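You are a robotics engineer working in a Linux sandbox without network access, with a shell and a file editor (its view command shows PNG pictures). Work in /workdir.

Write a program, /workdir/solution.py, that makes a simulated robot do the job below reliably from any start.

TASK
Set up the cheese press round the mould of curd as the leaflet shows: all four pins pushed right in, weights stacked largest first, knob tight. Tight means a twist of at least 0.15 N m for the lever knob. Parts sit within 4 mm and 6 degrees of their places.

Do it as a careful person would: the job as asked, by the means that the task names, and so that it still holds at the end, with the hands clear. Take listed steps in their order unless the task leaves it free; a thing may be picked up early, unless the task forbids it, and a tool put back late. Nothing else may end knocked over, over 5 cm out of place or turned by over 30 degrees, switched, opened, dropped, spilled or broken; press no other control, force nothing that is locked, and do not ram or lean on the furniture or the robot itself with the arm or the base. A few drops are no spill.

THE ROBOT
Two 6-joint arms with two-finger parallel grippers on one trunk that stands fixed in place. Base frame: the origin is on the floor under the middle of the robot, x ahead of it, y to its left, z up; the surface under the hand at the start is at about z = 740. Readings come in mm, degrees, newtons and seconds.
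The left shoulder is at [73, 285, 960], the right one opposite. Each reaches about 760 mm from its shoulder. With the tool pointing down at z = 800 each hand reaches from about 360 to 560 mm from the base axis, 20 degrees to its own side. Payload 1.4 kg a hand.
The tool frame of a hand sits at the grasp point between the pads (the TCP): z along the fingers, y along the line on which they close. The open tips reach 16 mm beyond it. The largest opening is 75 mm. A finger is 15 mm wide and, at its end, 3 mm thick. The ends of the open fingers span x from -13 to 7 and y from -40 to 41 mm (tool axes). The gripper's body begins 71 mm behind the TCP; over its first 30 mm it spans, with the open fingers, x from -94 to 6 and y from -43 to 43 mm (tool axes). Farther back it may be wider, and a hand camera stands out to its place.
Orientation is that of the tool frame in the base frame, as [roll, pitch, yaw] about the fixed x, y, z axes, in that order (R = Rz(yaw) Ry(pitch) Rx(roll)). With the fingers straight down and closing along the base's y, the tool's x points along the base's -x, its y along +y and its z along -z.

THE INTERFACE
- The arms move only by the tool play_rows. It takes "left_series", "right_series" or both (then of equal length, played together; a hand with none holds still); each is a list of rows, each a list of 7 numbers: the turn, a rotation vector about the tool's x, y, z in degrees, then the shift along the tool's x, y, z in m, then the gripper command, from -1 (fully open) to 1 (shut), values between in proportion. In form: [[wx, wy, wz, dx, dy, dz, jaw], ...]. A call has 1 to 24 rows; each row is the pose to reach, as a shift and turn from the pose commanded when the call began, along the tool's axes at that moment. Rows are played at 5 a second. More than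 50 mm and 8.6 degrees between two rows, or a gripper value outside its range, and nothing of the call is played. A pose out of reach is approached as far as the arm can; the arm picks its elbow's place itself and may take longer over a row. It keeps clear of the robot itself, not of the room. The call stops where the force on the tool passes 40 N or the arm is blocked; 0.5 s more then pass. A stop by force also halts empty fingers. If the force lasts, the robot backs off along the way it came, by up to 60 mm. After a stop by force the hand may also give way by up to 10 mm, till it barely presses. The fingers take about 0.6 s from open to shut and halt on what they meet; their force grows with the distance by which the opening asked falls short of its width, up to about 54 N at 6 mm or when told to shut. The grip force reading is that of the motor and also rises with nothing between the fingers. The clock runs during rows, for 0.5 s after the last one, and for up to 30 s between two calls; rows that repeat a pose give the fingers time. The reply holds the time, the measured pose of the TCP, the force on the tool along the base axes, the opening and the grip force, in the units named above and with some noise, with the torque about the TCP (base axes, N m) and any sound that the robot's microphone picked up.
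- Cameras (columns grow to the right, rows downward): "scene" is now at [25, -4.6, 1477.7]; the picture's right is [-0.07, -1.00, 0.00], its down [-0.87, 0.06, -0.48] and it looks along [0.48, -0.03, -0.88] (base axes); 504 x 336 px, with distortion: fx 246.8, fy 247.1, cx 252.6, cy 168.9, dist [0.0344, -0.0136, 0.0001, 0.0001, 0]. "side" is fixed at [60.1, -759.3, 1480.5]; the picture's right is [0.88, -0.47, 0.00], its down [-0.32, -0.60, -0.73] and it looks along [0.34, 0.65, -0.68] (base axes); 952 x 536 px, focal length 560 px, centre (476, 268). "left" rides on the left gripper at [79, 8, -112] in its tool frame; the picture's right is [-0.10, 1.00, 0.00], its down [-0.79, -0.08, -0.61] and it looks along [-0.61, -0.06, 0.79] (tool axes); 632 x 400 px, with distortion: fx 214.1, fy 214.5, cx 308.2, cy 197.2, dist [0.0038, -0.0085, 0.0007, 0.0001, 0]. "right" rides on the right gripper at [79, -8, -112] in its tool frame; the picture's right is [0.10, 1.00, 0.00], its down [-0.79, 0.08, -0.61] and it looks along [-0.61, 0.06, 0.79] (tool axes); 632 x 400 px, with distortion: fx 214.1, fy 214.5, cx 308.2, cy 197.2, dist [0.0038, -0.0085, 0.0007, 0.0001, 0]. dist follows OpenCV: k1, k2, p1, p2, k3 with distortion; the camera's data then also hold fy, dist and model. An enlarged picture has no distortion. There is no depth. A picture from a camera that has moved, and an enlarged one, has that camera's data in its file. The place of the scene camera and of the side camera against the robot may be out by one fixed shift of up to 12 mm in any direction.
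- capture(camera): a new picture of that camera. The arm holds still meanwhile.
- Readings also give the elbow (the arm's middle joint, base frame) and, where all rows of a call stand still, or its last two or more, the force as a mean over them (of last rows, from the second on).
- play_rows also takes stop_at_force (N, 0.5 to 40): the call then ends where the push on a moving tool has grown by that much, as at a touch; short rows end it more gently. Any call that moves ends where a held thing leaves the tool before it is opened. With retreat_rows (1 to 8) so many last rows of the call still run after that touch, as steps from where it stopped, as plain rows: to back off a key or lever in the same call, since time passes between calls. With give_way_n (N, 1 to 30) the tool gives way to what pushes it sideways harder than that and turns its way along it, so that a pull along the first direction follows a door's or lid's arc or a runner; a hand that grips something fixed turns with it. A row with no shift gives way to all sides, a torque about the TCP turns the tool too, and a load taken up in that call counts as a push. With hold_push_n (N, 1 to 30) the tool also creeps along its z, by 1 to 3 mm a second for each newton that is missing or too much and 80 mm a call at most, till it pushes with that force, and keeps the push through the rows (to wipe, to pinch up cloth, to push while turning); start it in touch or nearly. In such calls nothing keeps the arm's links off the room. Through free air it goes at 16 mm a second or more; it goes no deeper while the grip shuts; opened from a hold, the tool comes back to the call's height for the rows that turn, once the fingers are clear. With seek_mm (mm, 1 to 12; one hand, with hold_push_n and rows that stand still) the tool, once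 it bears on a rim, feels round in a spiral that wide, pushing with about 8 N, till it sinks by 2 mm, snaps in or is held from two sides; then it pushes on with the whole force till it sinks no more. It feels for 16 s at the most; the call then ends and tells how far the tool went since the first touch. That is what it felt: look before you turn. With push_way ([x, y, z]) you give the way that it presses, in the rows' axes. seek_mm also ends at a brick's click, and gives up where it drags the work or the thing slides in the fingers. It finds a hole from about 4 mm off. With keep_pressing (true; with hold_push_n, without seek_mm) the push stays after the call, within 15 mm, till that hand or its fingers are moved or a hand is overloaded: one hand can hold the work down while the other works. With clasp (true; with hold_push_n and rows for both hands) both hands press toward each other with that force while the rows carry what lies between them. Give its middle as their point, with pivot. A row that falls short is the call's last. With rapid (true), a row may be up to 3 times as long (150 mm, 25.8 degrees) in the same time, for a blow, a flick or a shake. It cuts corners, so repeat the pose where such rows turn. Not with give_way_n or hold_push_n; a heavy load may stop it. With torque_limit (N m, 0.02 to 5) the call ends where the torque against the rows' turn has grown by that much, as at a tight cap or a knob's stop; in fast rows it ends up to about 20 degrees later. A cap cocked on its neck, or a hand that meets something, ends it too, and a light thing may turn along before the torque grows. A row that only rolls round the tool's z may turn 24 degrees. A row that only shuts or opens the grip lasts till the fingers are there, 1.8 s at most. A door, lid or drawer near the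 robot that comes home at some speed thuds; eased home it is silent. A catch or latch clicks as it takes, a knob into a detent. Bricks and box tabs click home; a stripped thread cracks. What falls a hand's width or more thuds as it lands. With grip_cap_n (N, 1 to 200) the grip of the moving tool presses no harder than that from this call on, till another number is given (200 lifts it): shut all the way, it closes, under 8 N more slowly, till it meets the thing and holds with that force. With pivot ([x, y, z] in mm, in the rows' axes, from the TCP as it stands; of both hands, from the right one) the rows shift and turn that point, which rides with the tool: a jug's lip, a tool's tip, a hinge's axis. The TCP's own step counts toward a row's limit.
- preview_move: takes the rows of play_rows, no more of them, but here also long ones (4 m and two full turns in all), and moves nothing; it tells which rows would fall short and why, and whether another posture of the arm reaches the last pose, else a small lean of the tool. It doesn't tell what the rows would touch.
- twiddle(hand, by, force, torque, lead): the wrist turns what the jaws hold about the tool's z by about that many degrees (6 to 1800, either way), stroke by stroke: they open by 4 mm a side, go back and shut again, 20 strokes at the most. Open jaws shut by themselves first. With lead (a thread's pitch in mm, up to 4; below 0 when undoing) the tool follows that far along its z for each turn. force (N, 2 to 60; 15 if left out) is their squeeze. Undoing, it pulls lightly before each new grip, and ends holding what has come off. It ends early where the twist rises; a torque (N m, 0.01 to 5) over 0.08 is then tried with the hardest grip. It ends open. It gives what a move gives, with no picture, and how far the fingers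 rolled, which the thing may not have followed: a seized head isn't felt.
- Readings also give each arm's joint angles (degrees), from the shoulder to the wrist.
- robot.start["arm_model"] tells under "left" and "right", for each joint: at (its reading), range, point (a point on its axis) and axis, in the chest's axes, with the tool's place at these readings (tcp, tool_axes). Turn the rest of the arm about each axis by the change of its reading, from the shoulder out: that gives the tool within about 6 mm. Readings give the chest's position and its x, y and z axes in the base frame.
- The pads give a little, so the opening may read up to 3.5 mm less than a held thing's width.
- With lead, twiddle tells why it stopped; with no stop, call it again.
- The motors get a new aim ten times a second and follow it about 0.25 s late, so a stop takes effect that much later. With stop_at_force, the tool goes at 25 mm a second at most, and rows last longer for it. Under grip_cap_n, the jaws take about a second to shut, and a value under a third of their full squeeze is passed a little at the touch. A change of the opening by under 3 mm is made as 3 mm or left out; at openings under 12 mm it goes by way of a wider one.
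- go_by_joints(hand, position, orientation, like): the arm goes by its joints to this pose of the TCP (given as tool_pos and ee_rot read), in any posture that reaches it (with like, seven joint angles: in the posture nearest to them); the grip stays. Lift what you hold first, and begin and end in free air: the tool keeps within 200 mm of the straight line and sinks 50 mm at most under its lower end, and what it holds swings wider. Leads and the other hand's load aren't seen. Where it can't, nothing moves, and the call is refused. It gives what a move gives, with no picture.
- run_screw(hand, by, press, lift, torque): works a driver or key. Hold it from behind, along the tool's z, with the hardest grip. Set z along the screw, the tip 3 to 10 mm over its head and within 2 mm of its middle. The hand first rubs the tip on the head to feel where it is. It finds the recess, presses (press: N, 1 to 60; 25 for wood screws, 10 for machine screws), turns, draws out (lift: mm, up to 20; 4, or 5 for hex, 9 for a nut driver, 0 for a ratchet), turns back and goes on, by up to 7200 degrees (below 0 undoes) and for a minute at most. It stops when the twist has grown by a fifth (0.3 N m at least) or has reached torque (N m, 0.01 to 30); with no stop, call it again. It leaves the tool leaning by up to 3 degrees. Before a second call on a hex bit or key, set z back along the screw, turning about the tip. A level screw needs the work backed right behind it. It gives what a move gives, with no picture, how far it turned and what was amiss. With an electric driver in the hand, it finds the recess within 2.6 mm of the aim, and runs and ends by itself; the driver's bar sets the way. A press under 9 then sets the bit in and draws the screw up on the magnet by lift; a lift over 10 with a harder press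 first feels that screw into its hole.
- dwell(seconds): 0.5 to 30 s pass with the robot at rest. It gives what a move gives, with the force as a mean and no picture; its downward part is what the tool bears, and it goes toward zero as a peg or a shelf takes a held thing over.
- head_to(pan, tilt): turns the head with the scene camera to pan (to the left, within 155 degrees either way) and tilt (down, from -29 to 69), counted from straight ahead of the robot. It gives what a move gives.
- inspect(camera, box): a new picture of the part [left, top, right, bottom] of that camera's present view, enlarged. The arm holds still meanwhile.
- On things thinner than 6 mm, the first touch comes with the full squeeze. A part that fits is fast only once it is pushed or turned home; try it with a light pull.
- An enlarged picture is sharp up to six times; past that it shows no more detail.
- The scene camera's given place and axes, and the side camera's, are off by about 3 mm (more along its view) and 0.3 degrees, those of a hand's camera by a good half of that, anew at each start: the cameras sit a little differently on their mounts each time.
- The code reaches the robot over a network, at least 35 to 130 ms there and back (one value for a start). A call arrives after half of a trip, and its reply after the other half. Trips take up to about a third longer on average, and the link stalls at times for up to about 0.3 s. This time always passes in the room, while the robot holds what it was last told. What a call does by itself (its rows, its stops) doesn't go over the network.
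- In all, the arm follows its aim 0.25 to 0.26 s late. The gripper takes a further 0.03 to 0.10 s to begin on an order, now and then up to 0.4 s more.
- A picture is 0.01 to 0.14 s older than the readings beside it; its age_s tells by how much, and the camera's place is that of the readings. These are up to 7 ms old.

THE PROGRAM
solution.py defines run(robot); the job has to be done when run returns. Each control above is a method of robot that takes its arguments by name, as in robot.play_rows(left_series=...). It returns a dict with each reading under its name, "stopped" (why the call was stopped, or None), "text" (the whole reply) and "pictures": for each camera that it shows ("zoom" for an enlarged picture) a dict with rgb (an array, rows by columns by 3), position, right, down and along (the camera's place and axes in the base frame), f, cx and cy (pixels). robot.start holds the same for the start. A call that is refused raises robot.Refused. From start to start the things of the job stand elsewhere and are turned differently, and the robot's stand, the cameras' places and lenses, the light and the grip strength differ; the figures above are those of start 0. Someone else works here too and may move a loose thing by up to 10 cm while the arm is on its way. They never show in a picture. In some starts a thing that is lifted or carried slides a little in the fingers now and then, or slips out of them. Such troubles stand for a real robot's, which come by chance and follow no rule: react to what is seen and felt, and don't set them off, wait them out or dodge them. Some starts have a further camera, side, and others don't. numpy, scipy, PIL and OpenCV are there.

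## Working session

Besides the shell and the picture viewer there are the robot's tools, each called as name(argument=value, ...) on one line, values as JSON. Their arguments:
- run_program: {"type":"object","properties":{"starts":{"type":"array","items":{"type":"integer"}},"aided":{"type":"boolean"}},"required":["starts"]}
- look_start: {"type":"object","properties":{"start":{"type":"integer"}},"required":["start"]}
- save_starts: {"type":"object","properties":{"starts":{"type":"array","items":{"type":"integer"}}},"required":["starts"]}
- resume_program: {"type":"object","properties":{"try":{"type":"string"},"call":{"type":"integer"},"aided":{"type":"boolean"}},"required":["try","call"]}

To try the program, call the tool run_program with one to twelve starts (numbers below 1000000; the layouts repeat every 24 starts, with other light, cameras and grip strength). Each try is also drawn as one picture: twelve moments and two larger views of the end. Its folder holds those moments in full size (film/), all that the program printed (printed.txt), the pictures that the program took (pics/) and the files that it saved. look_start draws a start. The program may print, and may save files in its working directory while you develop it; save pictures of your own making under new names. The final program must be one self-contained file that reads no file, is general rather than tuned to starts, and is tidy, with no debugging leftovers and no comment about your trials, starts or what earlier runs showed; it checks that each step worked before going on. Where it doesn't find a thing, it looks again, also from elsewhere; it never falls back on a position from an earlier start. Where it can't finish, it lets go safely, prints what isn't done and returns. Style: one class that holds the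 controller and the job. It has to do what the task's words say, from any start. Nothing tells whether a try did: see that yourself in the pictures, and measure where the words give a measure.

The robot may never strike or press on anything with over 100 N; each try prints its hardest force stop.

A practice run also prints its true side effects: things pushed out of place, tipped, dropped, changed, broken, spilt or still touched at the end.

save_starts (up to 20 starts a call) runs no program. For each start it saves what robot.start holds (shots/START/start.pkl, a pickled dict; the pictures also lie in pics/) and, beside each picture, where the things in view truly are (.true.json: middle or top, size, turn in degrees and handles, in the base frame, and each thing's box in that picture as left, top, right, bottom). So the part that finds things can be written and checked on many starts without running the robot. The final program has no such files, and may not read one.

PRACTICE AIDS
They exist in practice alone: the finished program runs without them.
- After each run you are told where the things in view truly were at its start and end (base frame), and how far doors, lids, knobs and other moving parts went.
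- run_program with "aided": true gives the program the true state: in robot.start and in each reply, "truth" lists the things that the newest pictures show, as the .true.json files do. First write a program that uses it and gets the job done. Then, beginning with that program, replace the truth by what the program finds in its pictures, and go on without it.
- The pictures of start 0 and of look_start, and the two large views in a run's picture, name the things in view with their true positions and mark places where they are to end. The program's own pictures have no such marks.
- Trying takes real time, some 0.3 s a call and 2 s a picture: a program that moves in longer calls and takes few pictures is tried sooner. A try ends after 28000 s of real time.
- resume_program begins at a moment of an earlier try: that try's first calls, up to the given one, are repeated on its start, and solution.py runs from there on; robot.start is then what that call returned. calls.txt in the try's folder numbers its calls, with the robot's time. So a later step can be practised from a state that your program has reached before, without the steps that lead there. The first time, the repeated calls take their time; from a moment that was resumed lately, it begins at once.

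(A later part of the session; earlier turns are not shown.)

```bash
cd /workdir && ls && wc -l src/*.py && cat src/a_geom.py src/b_parts.py
```

```text
D.pkl
S.pkl
S2.pkl
an1.py
ba.py
build.py
bv.py
d1.py
d2.py
d3.py
d4.py
d5.py
dev.py
dims.py
jl.py
kin.py
lib.py
meas.py
mk.sh
mont.py
o1.txt
pics
res.pkl
runs
shots
show.py
solution.py
src
start0
sub.py
t1.py
t10.py
t11.py
t12.py
t13.py
t14.py
t15.py
t16.py
t17.py
t18.py
t19.py
t2.py
t20.py
t21.py
t3.py
t4.py
t5.py
t6.py
t7.py
t8.py
t9.py
truths.txt
v
  233 src/a_geom.py
   79 src/b_parts.py
  202 src/c_vision.py
  117 src/d_arm.py
  333 src/e_plan.py
  149 src/f_search.py
  263 src/g_control.py
  265 src/h_job.py
 1641 total
"""Sets up a lever cheese press with two soft arms.

The parts are known by their shapes. Their outlines are fitted to the pictures of the head's camera to lay
out the table, and to those of the hands' cameras to tell where a hand and what it holds truly are.
Lengths are in mm, poses are 4 x 4 matrices in the base frame, angles are in degrees unless said otherwise.
"""
import itertools
from types import SimpleNamespace as Record

import cv2
import numpy as np
from scipy.ndimage import distance_transform_edt
from scipy.sparse.csgraph import dijkstra
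from scipy.spatial import ConvexHull
from scipy.spatial.transform import Rotation

X, Y, Z = np.eye(3)
TABLE = 740.0
Trouble = type("Trouble", (Exception,), {"__doc__": "A step went wrong and has to be taken up anew."})


# ---------------------------------------------------------------------------------------------- poses

def unit(v):
    return v / (np.linalg.norm(v, axis=-1, keepdims=True) + 1e-12)


def turn(vector):
    """The matrix of a rotation vector given in degrees."""
    return cv2.Rodrigues(np.radians(np.asarray(vector, float)))[0]


def turn_of(matrix):
    return Rotation.from_matrix(matrix[:3, :3]).as_rotvec(degrees=True)


def pose(position=(0, 0, 0), rotation=None):
    result = np.eye(4)
    result[:3, 3] = position
    if rotation is not None:
        result[:3, :3] = rotation
    return result


def upright(position, yaw=0.0):
    return pose(position, turn(Z * yaw))


def inverse(a):
    return pose(-a[:3, :3].T @ a[:3, 3], a[:3, :3].T)


def carry(a, points):
    return np.asarray(points, float) @ a[:3, :3].T + a[:3, 3]


def shifted(a, by):
    return pose(a[:3, 3] + by, a[:3, :3])


def about(centre, vector):
    """The motion that turns by a rotation vector about a point."""
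    rotation = turn(vector)
    return pose(centre - rotation @ centre, rotation)


def between(a, b, share):
    return pose(a[:3, 3] + share * (b[:3, 3] - a[:3, 3]), turn(share * turn_of(b @ inverse(a))) @ a[:3, :3])


def apart(a, b):
    """The distance and the angle between two poses."""
    return np.linalg.norm(a[:3, 3] - b[:3, 3]), np.linalg.norm(turn_of(a @ inverse(b)))


def bearing(vector):
    return np.degrees(np.arctan2(vector[1], vector[0]))


def wrap(angle, period=360.0):
    return (angle + period / 2) % period - period / 2


def angle_between(a, b):
    return np.degrees(np.arccos(np.clip(unit(a) @ unit(b), -1, 1)))


# --------------------------------------------------------------------------------------------- shapes

# Colours are given against the table's: brightness, red over blue and green over both, in logarithms.
COLOURS = dict(table=(0, 0, 0), room=(0.2, 0.4, 0.03), wood=(0, 0.6, 0.04), brown=(-0.3, 0.57, -0.14),
               white=(0, 0.35, 0), steel=(0.15, 0.17, -0.03), curd=(0.1, 0.55, 0.08), black=(-0.45, 0.06, -0.05),
               red=(-0.2, 0.7, -0.42), green=(-0.2, 0.04, 0.33), yellow=(0.12, 0.62, 0.16))
COLOUR = {name: index for index, name in enumerate(COLOURS)}


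def hull(corners, colour="black"):
    planes = np.unique(ConvexHull(corners).equations.round(6), axis=0)
    return Record(planes=planes, corners=np.asarray(corners, float), colour=COLOUR[colour], straight=False, rounded=0)


def block(x, y, z, colour="black", rounded=0.0):
    """A box by its spans; a single number is a width about zero."""
    spans = [sorted(s) if np.ndim(s) else [-s / 2, s / 2] for s in (x, y, z)]
    planes = np.array([[*(sign * axis), -sign * span[sign > 0]]
                       for axis, span in zip(np.eye(3), spans) for sign in (-1, 1)])
    return Record(planes=planes, corners=np.array(list(itertools.product(*spans)), float),
                  colour=COLOUR[colour], straight=True, rounded=rounded)


def rod(radius, span, colour="black", at=(0, 0, 0), axis=Z, rounded=(0, 0)):
    """A cylinder along an axis through a point; the rims of its two ends may be rounded."""
    side = Y if axis[0] else X
    frame = pose(at, np.c_[side, np.cross(axis, side), axis])
    corners = carry(frame, list(itertools.product((-radius, radius), (-radius, radius), span)))
    return Record(planes=None, radius=radius, span=span, frame=frame, back=inverse(frame), rounded=rounded,
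                  corners=corners, colour=COLOUR[colour])


def piece_distance(piece, points):
    if piece.planes is not None:
        over = piece.planes[:, :3] @ points.T + piece.planes[:, 3:]
        if not piece.straight:
            return over.max(0)
    else:
        x, y, z = piece.back[:3, :3] @ points.T + piece.back[:3, 3:]
        over = np.array([np.sqrt(x * x + y * y) - piece.radius, np.maximum(piece.span[0] - z, z - piece.span[1])])
    return np.sqrt((np.maximum(over, 0) ** 2).sum(0)) + np.minimum(over.max(0), 0)


def distance(form, points):
    """The signed distance of points from a shape, in the shape's own axes."""
    result = np.min([piece_distance(piece, points) for piece in form.pieces], axis=0)
    for cut in form.cuts:
        result = np.maximum(result, -piece_distance(cut, points))
    return result


def piece_crossing(piece, origin, rays):
    """Where rays enter and leave a convex piece; they miss it where entering comes later."""
    if piece.planes is not None:
        rate = piece.planes[:, :3] @ rays.T + 1e-12
        at = -(piece.planes @ np.r_[origin, 1])[:, None] / rate
        return np.where(rate < 0, at, -np.inf).max(0), np.where(rate > 0, at, np.inf).min(0)
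    start, way = carry(piece.back, origin), piece.back[:3, :3] @ rays.T + 1e-12
    square, along = (way[:2] ** 2).sum(0), start[:2] @ way[:2]
    gap = along ** 2 - square * (start[:2] @ start[:2] - piece.radius ** 2)
    root = np.sqrt(np.maximum(gap, 0))
    ends = (np.array(piece.span)[:, None] - start[2]) / way[2]
    enter, leave = np.maximum((-along - root) / square, ends.min(0)), np.minimum((root - along) / square, ends.max(0))
    return np.where(gap > 0, enter, np.inf), leave


def cast(things, origin, rays):
    """How far each unit ray goes, and the colour that it meets."""
    reach = np.where(rays[:, 2] < -0.05, (TABLE - origin[2]) / np.minimum(rays[:, 2], -0.05), 1e4)
    colour = np.where(reach < 1e4, COLOUR["table"], COLOUR["room"])
    reach = np.full(len(rays), 1e4)
    for thing in things:
        form, start, way = thing.form, carry(inverse(thing.pose), origin), rays @ thing.pose[:3, :3]
        toward = form.centre - start
        near = np.flatnonzero(toward @ toward - (way @ toward) ** 2 < form.radius ** 2)
        if not len(near):
            continue
        way = way[near]
        gaps = [piece_crossing(cut, start, way) for cut in form.cuts]
        for piece in form.pieces:
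            enter, leave = piece_crossing(piece, start, way)
            for gap_in, gap_out in gaps:
                enter = np.where((gap_in <= enter) & (enter < gap_out), gap_out, enter)
            first = (enter < leave) & (enter > 0) & (enter < reach[near])
            reach[near[first]], colour[near[first]] = enter[first], piece.colour
    return reach, colour


def steps(low, high, spacing):
    count = max(1, round((high - low) / spacing))
    return low + (np.arange(count) + 0.5) * (high - low) / count


def piece_edges(piece, spacing):
    """Points on a piece's edges, each with the edge's direction, its two faces' normals and its rounding."""
    rows = []
    if piece.planes is None:
        axes = piece.frame[:3, :3]
        for end, rounded, face in zip(piece.span, piece.rounded, (-Z, Z)):
            for angle in steps(0, 2 * np.pi, min(spacing / piece.radius, 0.3)):
                out = np.array([np.cos(angle), np.sin(angle), 0])
                rows.append(np.r_[carry(piece.frame, out * piece.radius + Z * end), axes @ np.cross(Z, out),
                                  axes @ out, axes @ face, rounded])
    else:
        touching = np.abs(piece.corners @ piece.planes[:, :3].T + piece.planes[:, 3]) < 1e-2
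        for i, j in itertools.combinations(range(len(piece.planes)), 2):
            ends, faces = piece.corners[touching[:, i] & touching[:, j]], piece.planes[[i, j], :3]
            if len(ends) == 2 and faces[0] @ faces[1] < 0.8:
                way, length = unit(ends[1] - ends[0]), np.linalg.norm(ends[1] - ends[0])
                rows += [np.r_[ends[0] + along * way, way, *faces, piece.rounded] for along in steps(0, length, spacing)]
    return np.array(rows, float).reshape(-1, 13)


def shape(pieces, cuts=(), rims=(), spacing=1.5):
    """A solid made of pieces less cuts, with points along its true edges; rims add only their edges."""
    form = Record(pieces=list(pieces), cuts=list(cuts), spacing=spacing)
    corners = np.vstack([piece.corners for piece in pieces])
    form.low, form.high = corners.min(0), corners.max(0)
    form.centre, form.radius = (form.low + form.high) / 2, np.linalg.norm(form.high - form.low) / 2
    rows = np.vstack([piece_edges(piece, spacing) for piece in [*pieces, *cuts, *rims]])
    filled = sum(distance(form, rows[:, :3] + 0.2 * (i * rows[:, 6:9] + j * rows[:, 9:12])) < 0
                 for i in (-1, 1) for j in (-1, 1))
    rows[filled != 1, 12] = 0
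    form.edges = rows[filled % 2 == 1]
    return form


def outline(form, eye):
    """A shape's edges as seen from the eye: points as if sharp, points as rounded, and directions."""
    sharp, tangent, rounded = form.edges[:, :3], form.edges[:, 3:6], form.edges[:, 12:]
    corner = form.edges[:, 6:9] + form.edges[:, 9:12]
    grazing = unit(np.cross(sharp - eye, tangent))
    lean = (grazing * corner).sum(1, keepdims=True)
    bulge = np.where(np.abs(lean) > 1, grazing * np.sign(lean), unit(corner))
    rows = [np.c_[sharp, sharp + rounded * (bulge - corner), tangent][((np.abs(lean) > 1) | (rounded < 2))[:, 0]]]
    for piece in form.pieces:
        if piece.planes is None:
            local, axes = carry(piece.back, eye), piece.frame[:3, :3]
            spread = np.arccos(min(piece.radius / (np.hypot(*local[:2]) + 1e-9), 1))
            heights = steps(piece.span[0] + piece.rounded[0], piece.span[1] - piece.rounded[1], form.spacing)
            for angle in np.arctan2(local[1], local[0]) + np.array([-spread, spread]):
                out = np.array([np.cos(angle), np.sin(angle), 0])
                line = carry(piece.frame, out * piece.radius + np.outer(heights, Z))
                line = line[np.abs(distance(form, line + 0.2 * axes @ out) - 0.2) < 0.1]
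                rows.append(np.c_[line, line, np.tile(axes[:, 2], (len(line), 1))])
    return np.split(np.vstack(rows), 3, axis=1)


# ---------------------------------------------------------------------------------------------- parts
# Each part has its origin in the middle of its underside. The frame's x runs toward the long end of its base,
# and its front, where the pins go in, faces its -y. A pin has its origin in its middle, and x toward its tip.

BASE_TOP, SHOULDER, POST_TOP = 30.0, 134.0, 220.0
POSTS, AXIS = (-115.0, 55.0), -30.0
HOLES = ((POSTS[0], 158.0), (POSTS[1], 158.0), (POSTS[0], 188.5), (POSTS[1], 206.8))
PIVOT, SPINDLE, LEVER_HEIGHT = -93.8, 141.2, 20.0
WEIGHTS = dict(black=28.0, red=25.0, green=22.0, yellow=19.0)
FINGER = np.array([(-62, -84, 27), (-38, -38, 20), (-8, -16, 7.5), (16, -4, 2.5)])  # z, least x and thickness


def frame_shape():
    pieces, cuts, rims = [block(320, 150, (0, BASE_TOP), "wood", 3.0)], [], []
    for x, floor in zip(POSTS, (178, 167.5)):
        span = (x - 12, x + 12)
        pieces += [block(span, 44, (BASE_TOP, SHOULDER), "wood", 1.2), block(span, 30, (SHOULDER, floor), "wood", 0.3)]
        pieces += [block(span, (9 * side, 15 * side), (floor, POST_TOP), "wood", 0.3) for side in (-1, 1)]
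    pieces += [rod(4, (BASE_TOP, 36.4), "brown", (AXIS + i, j, 0), rounded=(0, 1.9))
               for i, j in itertools.product((-44.7, 44.7), repeat=2)]
    for x, z in HOLES:
        cuts.append(rod(4.7, (-30, 30), at=(x, 0, z), axis=Y))
        rims += [rod(4.7, (-half, half), at=(x, 0, z), axis=Y) for half in (9, 15)]
    return shape(pieces, cuts, rims, spacing=2.0)


def cup_shape(radius, height, floor, colour):
    return shape([rod(radius, (0, height), colour)], [rod(radius - 3.2, (floor, 99))], [rod(radius - 3.2, (-9, height))])


def bar_shape():
    holes = [[rod(10.6, z)] + [block((x - 12.6, x + 12.6), 31.2, z) for x in (-85, 85)] for z in ((-9, 30), (0, 18))]
    return shape([block(220, 50, (0, 18), "brown", 0.3)], *holes)


def lever_shape():
    beam, end = (0, LEVER_HEIGHT), (SPINDLE, 0, 0)
    return shape([block((-157.5, -106.8), 30, (0, 36), "brown", 1.5), block((-106.8, SPINDLE), 16, beam, "brown", 1.0),
                  block((-81.2, -73.2), 26, beam, "brown", 1.0), rod(16, beam, "brown", end),
                  rod(5, (LEVER_HEIGHT, 68), "steel", end), rod(4, (68, 82), "steel", end, rounded=(0, 0.7))],
                 *[[rod(4.6, (-half, half), at=(PIVOT, 0, 10), axis=Y)] for half in (20, 8)])


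def knob_shape():
    lobes = [rod(5.05, (17, 29), at=turn(Z * angle) @ X * 11.65, rounded=(1, 1)) for angle in range(0, 360, 60)]
    return shape([rod(8.7, (0, 17)), rod(13.8, (17, 29), rounded=(1, 1)), *lobes], spacing=1.0)


SHAPES = dict(
    frame=frame_shape(), bar=bar_shape(), lever=lever_shape(), knob=knob_shape(),
    pan=cup_shape(58, 20, 4, "steel"), mould=cup_shape(42, 70, 40, "white"),
    follower=shape([rod(38, (0, 10), "wood", rounded=(1.4, 1.4)), rod(17, (10, 42), "wood")],
                   [rod(10.6, (32, 99))], [rod(10.6, (-9, 42))]),
    plunger=shape([rod(10, (0, 74), "wood", rounded=(1.7, 1.7))]),
    pin=shape([rod(8, (-35, -21.5), "steel", axis=X, rounded=(0.9, 0.9)),
               rod(4, (-21.5, 35), "steel", axis=X, rounded=(0, 1.9))], spacing=1.0),
    rack=shape([block((-20, 34), 165, (0, 4), "wood")]),
    leaflet=shape([hull([(x, y, z) for y in (-210, 210) for x, z in ((0, 0), (140, 0), (140, 263))], "white")], spacing=6.0),
    unseen=shape([block((360, 900), 1600, (TABLE, 965))], spacing=500),
    robot=shape([block((-95, 168), 856, (780, 848)), rod(45, (840, 1500), at=(-45, 0, 0)),
                 *[rod(50, (840, 1010), at=(60, y, 0)) for y in (-300, 300)]], spacing=500),
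    **{name: shape([rod(radius, (0, 12), name)], [rod(5.6, (-9, 20))], [rod(5.6, (0, 12))], spacing=1.0)
       for name, radius in WEIGHTS.items()})


RACK_PLACES = [pose((0, y, 9)) for y in (-62.3, -20.8, 20.8, 62.3)]
SHAPES["full rack"] = shape([block((-20, 34), 165, (0, 4), "wood")] + [
    rod(radius, span, "steel", place[:3, 3], X) for place in RACK_PLACES for radius, span in ((8, (-35, -21.5)), (4, (-21.5, 35)))])


def hand_shape(opening, spacing=50.0):
    """The fingers and the gripper's body in tool axes."""
    pieces = [block((-94, 6), 86, (-101, -71)), block((-94, 6), opening + 54, (-74, -62))]
    for side in (-1, 1):
        rings = [[(x, side * (opening / 2 + y), z) for x in (low, 6) for y in (0, thick)] for z, low, thick in FINGER]
        pieces += [hull(near + far) for near, far in zip(rings, rings[1:])]
    return shape(pieces, spacing=spacing)
```

```bash
cd /workdir && cat src/g_control.py
```

```text
# ------------------------------------------------------------------------------------------ the robot

MASS = dict(frame=1.0, pan=0.12, mould=0.25, follower=0.05, bar=0.11, pin=0.04, plunger=0.02, lever=0.15, knob=0.03,
            black=0.22, red=0.17, green=0.13, yellow=0.1)
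MASS_CENTRE = dict(frame=(-6, 0, 33), lever=(-12, 0, 12), pin=(-14, 0, 0))
ORDER = ("pan", "mould", "follower", "bar", "pin0", "pin1", "plunger", "lever", "pin2", "pin3", *WEIGHTS, "knob")
LEADS = dict(bar=[(-85, 0, 0), (85, 0, 0)], lever=[(PIVOT, 0, 0), (PIVOT + POSTS[1] - POSTS[0], 0, 0)], pin=[(35, 0, 0)])
PECKS = np.array([0.55 * np.sqrt(k) * np.array([np.cos(2.4 * k), np.sin(2.4 * k)]) for k in range(24)])
HIDING = ("bar", "lever")  # parts that hide their seats from the hand that holds them
GATE = 3.0  # how far before the rim of its seat a part is lined up
LEAST_RUN = np.array([0.5, 0.8, 0.8, 1, 1, 1])
SURE = 0.85  # the score from which a search counts as a find
UNMODELLED = ("robot", "leaflet", "stranger", "unseen")


class CheesePress:
    """The controller of the two arms, and the job."""

    def __init__(self, robot):
        self.robot, start = robot, robot.start
        self.parts, self.fixtures = {}, [Record(kind="robot", form=SHAPES["robot"], pose=pose())]
        self.head, self.head_fault, self.table = None, pose(), None
        self.arms = [make_arm(name, start["arm_model"][name], np.array(start["chest position"]))
                     for name in ("left", "right")]
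        for arm in self.arms:
            arm.command = self.read_pose(start, arm)
            arm.motor = arm.link = angles_for(arm, arm.command)
            arm.opening, arm.jaw, arm.held, arm.centre, arm.lens_shift = 75.0, -1.0, None, np.zeros(3), np.zeros(3)
            self.calibrate_lens(arm, start["pictures"][arm.name], start)

    @property
    def things(self):
        return [part for part in self.parts.values() if part.pose is not None] + self.fixtures

    def others(self, *left_out):
        return [thing for thing in self.things if not any(thing is other for other in left_out)]

    # ---- moving an arm

    @staticmethod
    def read_pose(reply, arm):
        rotation = Rotation.from_euler("xyz", reply[f"{arm.name}_ee_rot"], degrees=True)
        return pose(reply[f"{arm.name}_tool_pos"], rotation.as_matrix())

    def note(self, reply, mover=None, path=()):
        """Takes in a reply's readings; the links follow the motors through the play along the mover's path."""
        for arm in self.arms:
            motor = angles_for(arm, self.read_pose(reply, arm))
            for angles in [*(path + motor - path[-1] if arm is mover else ()), motor]:
                arm.link = np.clip(arm.link, angles - PLAY, angles + PLAY)
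            moved = np.linalg.norm(motor - arm.motor)
            kept = np.r_[np.full(6, np.exp(-moved / 30)), np.ones(15)]
            arm.faults.mean *= kept
            arm.faults.cov *= np.outer(kept, kept)
            loosen(arm.faults, 0.2 * np.sqrt(1 - kept[:6] ** 2))
            arm.motor, arm.opening = motor, reply[f"{arm.name}_opening"]
            if arm.held:
                arm.held.pose = self.tool(arm) @ arm.in_hand
        return reply

    @staticmethod
    def fault(arm, angles):
        return fault_rates(arm, angles, arm.drag.mean[12], arm.centre) @ arm.faults.mean

    def angles(self, arm):
        """Where the joints truly stand."""
        return arm.link + self.fault(arm, arm.link)

    def tool(self, arm):
        return tool_at(arm, self.angles(arm))

    def play(self, arm, commands):
        """Sends joint angles as rows, with more rows between them where a step would be too long."""
        tools, last, reply = [], arm.command, None
        for tool in tool_at(arm, np.array(commands)):
            length, angle = apart(last, tool)
            count = int(max(length / 48, angle / 8.3)) + 1
            tools += [between(last, tool, k / count) for k in range(1, count + 1)]
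            last = tool
        for first in range(0, len(tools), 24):
            moves = [inverse(arm.command) @ tool for tool in tools[first:first + 24]]
            rows = [[*map(float, turn_of(move)), *map(float, move[:3, 3] / 1000), arm.jaw] for move in moves]
            reply = self.robot.play_rows(**{f"{arm.name}_series": rows})
            arm.command = arm.command @ moves[-1]
            arm.command[:3, :3] = turn(turn_of(arm.command))
            if reply["stopped"]:
                self.note(reply)
                arm.command = self.read_pose(reply, arm)
                raise Trouble(f"the {arm.name} arm was stopped: {reply['stopped']}")
        return reply

    def drive(self, arm, path, push=None, free=True):
        """Follows true joint angles, leading each joint by its friction, play and sag; free moves refine those.

        A push is a force, or one for each step, that the tool is to exert on top of that, with its point of the tool.
        """
        if not np.isfinite(path).all():
            raise Trouble(f"the {arm.name} arm can't reach")
        links = path - self.fault(arm, path - self.fault(arm, path))
        link, way, motors, ways = arm.link, np.zeros(6), [], []
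        for goal in links:
            moving = (np.abs(goal - link) > 0.04) | ((goal - link) * way > 0)
            link, way = np.where(moving, goal, link), np.where(moving, np.sign(goal - link), way)
            motors.append(np.where(way == 0, arm.motor, link + way * PLAY))
            ways.append(way)
        motors, ways = np.array(motors), np.array(ways)
        per_kg = torques(arm, path, 9.81 * Z, arm.centre) / STIFFNESS
        commands = motors + arm.drag.mean[:6] + ways * arm.drag.mean[6:12] + per_kg * arm.drag.mean[12]
        if push is not None:
            commands += torques(arm, path, *push) / STIFFNESS
        travel = np.linalg.norm(motors[-1] - arm.motor)
        self.note(self.play(arm, [*commands, commands[-1]]), arm, motors)
        loosen(arm.drag, np.r_[np.full(6, min(0.04 + 0.012 * travel, 0.35)), FRICTION * min(0.02 + 0.004 * travel, 0.12)])
        if free and way.any():
            rates = np.c_[np.eye(6), np.diag(way), per_kg[-1]][way != 0]
            gain = arm.drag.cov @ rates.T @ np.linalg.inv(rates @ arm.drag.cov @ rates.T + 0.015 * np.eye(len(rates)))
            arm.drag.mean += gain @ (motors[-1] - arm.motor)[way != 0]
            arm.drag.cov -= gain @ rates @ arm.drag.cov
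            arm.drag.mean[6:12] = np.clip(arm.drag.mean[6:12], 0.3 * FRICTION, 2.5 * FRICTION)

    def slide(self, arm, tool, step=12.0, **how):
        """Takes the tool straight to a pose, slowing down at the end."""
        path = line(arm, self.tool(arm), tool, step)
        last = path[-2] if len(path) > 1 else self.angles(arm)
        self.drive(arm, np.vstack([path[:-1], last + np.outer((0.6, 0.9, 1), path[-1] - last)]), **how)

    def run_up(self, arm, tool, way):
        """Comes to a pose along a way from a little farther back, so that friction holds each joint from a known side."""
        goal = angles_for(arm, tool)
        run = goal - angles_for(arm, shifted(tool, -14 * way))
        run = np.where(run < -0.1, -1, 1) * np.maximum(np.abs(run), LEAST_RUN)
        back = line(arm, self.tool(arm), tool_at(arm, goal - run))
        self.drive(arm, np.vstack([back, goal - np.outer((1, 0.88, 0.65, 0.42, 0.22, 0.08, 0), run)]))

    def approach(self, arm, tool, way, tolerance, points=(PAD,), tries=3):
        """Repeats the run-up till points of the tool come to their places; a miss along the way counts less."""
        for _ in range(tries):
            self.run_up(arm, tool, way)
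            misses = carry(tool, points) - carry(self.tool(arm), points)
            if np.linalg.norm(misses - 0.7 * np.outer(misses @ way, way), axis=1).max() < tolerance:
                break

    def plunge(self, arm, shift):
        """Goes on slowly from a run-up, with every joint led as it is."""
        tool = self.tool(arm)
        path = line(arm, tool, shifted(tool, shift), 1.6) - self.angles(arm)
        self.note(self.play(arm, angles_for(arm, arm.command) + np.vstack([path, path[-1]])))

    def spheres(self, arm, opening=None):
        rows = hand_spheres(arm, max(arm.opening, opening or 0))
        return np.vstack([rows, part_spheres(arm.held.form, arm.in_hand)]) if arm.held else rows

    def travel(self, arm, tool, opening=None):
        """Takes the tool to a pose along a free way, with empty jaws going to an opening meanwhile."""
        goal, spheres = angles_for(arm, tool), self.spheres(arm, opening)
        level = arm.in_hand[:3, 2] if arm.held and arm.held.kind == "mould" else None
        if leeway(arm, goal) < 1:
            raise Trouble(f"the {arm.name} arm can't reach")
        corners = route(arm, self.angles(arm), goal, spheres, self.others(arm.held), level)
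        if corners is None:
            raise Trouble(f"no free way for the {arm.name} arm")
        if opening:
            arm.jaw = 1 - opening / 37.5
        path = spread_out(arm, corners, 30 if arm.held else 38)
        path = np.vstack([path[0], path, path[-1], path[-1]])
        self.drive(arm, (path[:-2] + 2 * path[1:-1] + path[2:]) / 4)

    def rest(self, arm, rows=1):
        """Takes the lead off the joints, so that the arm stays where it is without pressing on anything."""
        self.drive(arm, np.array([self.angles(arm)] * rows), free=False)

    def set_jaws(self, arm, opening):
        arm.jaw = 1 - min(opening, 75) / 37.5
        self.rest(arm, 5)

    def park(self, arm):
        if arm.side * arm.motor[0] < 80:
            self.travel(arm, aim((60, arm.side * 560, 980), arm.side * 90, 10), 75)

    # ---- looking

    def calibrate_lens(self, arm, picture, reply):
        """Finds how far a hand's camera sits from where it is said to, from the open fingers in its picture."""
        view, tool = make_view(picture), self.read_pose(reply, arm)
        arm.lens = copy_at(view, inverse(tool) @ view.pose)
        fingers = Record(form=hand_shape(reply[f"{arm.name}_opening"] - 1.3, 1.0), pose=tool.copy())
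        fingers.form.edges = fingers.form.edges[fingers.form.edges[:, 2] > -30]
        fit([view], [fingers], [freedom([fingers], tool[:3, 3], 0, 2)], rough=1, widths=(4, 2.5))
        if fingers.support > 0.4:
            arm.lens_shift = -carry(inverse(tool), fingers.pose[:3, 3])

    def hand_view(self, arm, points=None):
        """A picture from a hand, enlarged round the points if any are given, placed where the hand truly is."""
        if points is None:
            view = make_view(self.robot.capture(camera=arm.name)["pictures"][arm.name])
        else:
            box = zoom_box(copy_at(arm.lens, self.tool(arm) @ arm.lens.pose), points, 0.25)
            view = make_view(self.robot.inspect(camera=arm.name, box=box)["pictures"]["zoom"])
        read = tool_at(arm, arm.motor)
        view.pose = self.tool(arm) @ pose(arm.lens_shift) @ inverse(read) @ view.pose
        return view

    def press_parts(self):
        return [part for part in self.parts.values() if part.mounted]

    def follow_slip(self, arm, views, hand):
        """Moves the held part in the fingers if the pictures show it clearly better elsewhere."""
        part, best = arm.held, None
        for spread in (0, 1, 3):
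            trial = copy_at(part, part.pose)
            loose = freedom([trial], carry(hand.pose, PAD), 0.7 + spread * np.array([1, 3, 1.5]),
                            0.7 + spread * np.array([2, 0.5, 2]), hand.pose[:3, :3])
            fit(views[:1], [trial], [loose], [hand, *self.others(part)], bool(spread), (4, 2.5))
            if not best or trial.support > best.support + 0.1:
                best = trial
            if best.support > 0.6:
                break
        part.pose = best.pose

    def look(self, arm, focus=None, spots=(), seated=False, width=1.0):
        """Fits the hand, what it holds and the things about it to new pictures from that hand.

        The part in focus is searched for more widely, and in all directions if it has just been seated.
        Spots, each a set of points, ask for enlarged pictures; then only the press counts beside the held part.
        """
        views = [self.hand_view(arm)] + [self.hand_view(arm, points) for points in spots]
        loosen(arm.faults, np.full(6, 0.12))
        hand = Record(form=hand_shape(arm.opening), pose=self.tool(arm))
        before, press, held = hand.pose.copy(), self.press_parts(), [arm.held] * bool(arm.held)
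        rates = joint_rates(arm, arm.link) @ fault_rates(arm, arm.link, arm.drag.mean[12], arm.centre)
        prior = rates @ arm.faults.cov @ rates.T
        modes = np.linalg.cholesky(prior)
        freedoms = [Record(members=[*views, hand, *held], centre=before[:3, 3], modes=modes)]
        loose = [] if spots else [thing for thing in self.others(*press, *held) if thing.kind not in UNMODELLED]
        if held:
            self.follow_slip(arm, views, hand)
        if focus:
            turns, shifts = ((1.5, 1.5, 1.5), (1.5, 1.5, 3)) if seated else ((0, 0, min(300 / focus.form.radius, 8)), (3, 3, 0))
            freedoms.append(freedom(press if focus.mounted else [focus], carry(focus.pose, focus.form.centre),
                                    width * np.array(turns), width * np.array(shifts)))
        rough = len(freedoms)
        freedoms += [freedom(held, carry(before, PAD), 0.5, 0.5)] * len(held)
        freedoms += [freedom([thing], thing.pose[:3, 3], (0, 0, 0.4), (0.8, 0.8, 0)) for thing in loose]
        freedoms += [freedom([part], part.pose[:3, 3], 0, (0.6, 0.6, 0)) for part in press[1:]]
        if press and not spots:
            freedoms.append(freedom(press, press[0].pose[:3, 3], (0, 0, 0.4), (0.8, 0.8, 0)))
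        if held and spots and arm.held.kind in HIDING:
            above = self.head_view(carry(arm.held.pose, list(itertools.product((-120, 120), (-30, 30), (-70, 30)))))
            fit([above], press, [freedom([above], before[:3, 3], 0.3, 4)], [hand, *held], 1, (6, 3))
            views.insert(0, above)
            freedoms.append(freedom([above], before[:3, 3], 0.3, 4))
        posterior = modes @ fit(views, press + held + loose, freedoms, [hand], rough, (6, 4, 2.5))[:6, :6] @ modes.T
        gain = arm.faults.cov @ rates.T @ np.linalg.inv(prior)
        for _ in range(3):
            now = self.tool(arm)
            arm.faults.mean += gain @ np.r_[turn_of(hand.pose @ inverse(now)), (hand.pose - now)[:3, 3]]
        arm.faults.cov -= gain @ (prior - posterior) @ gain.T
        if held:
            arm.in_hand = inverse(hand.pose) @ arm.held.pose
        return views, hand
```

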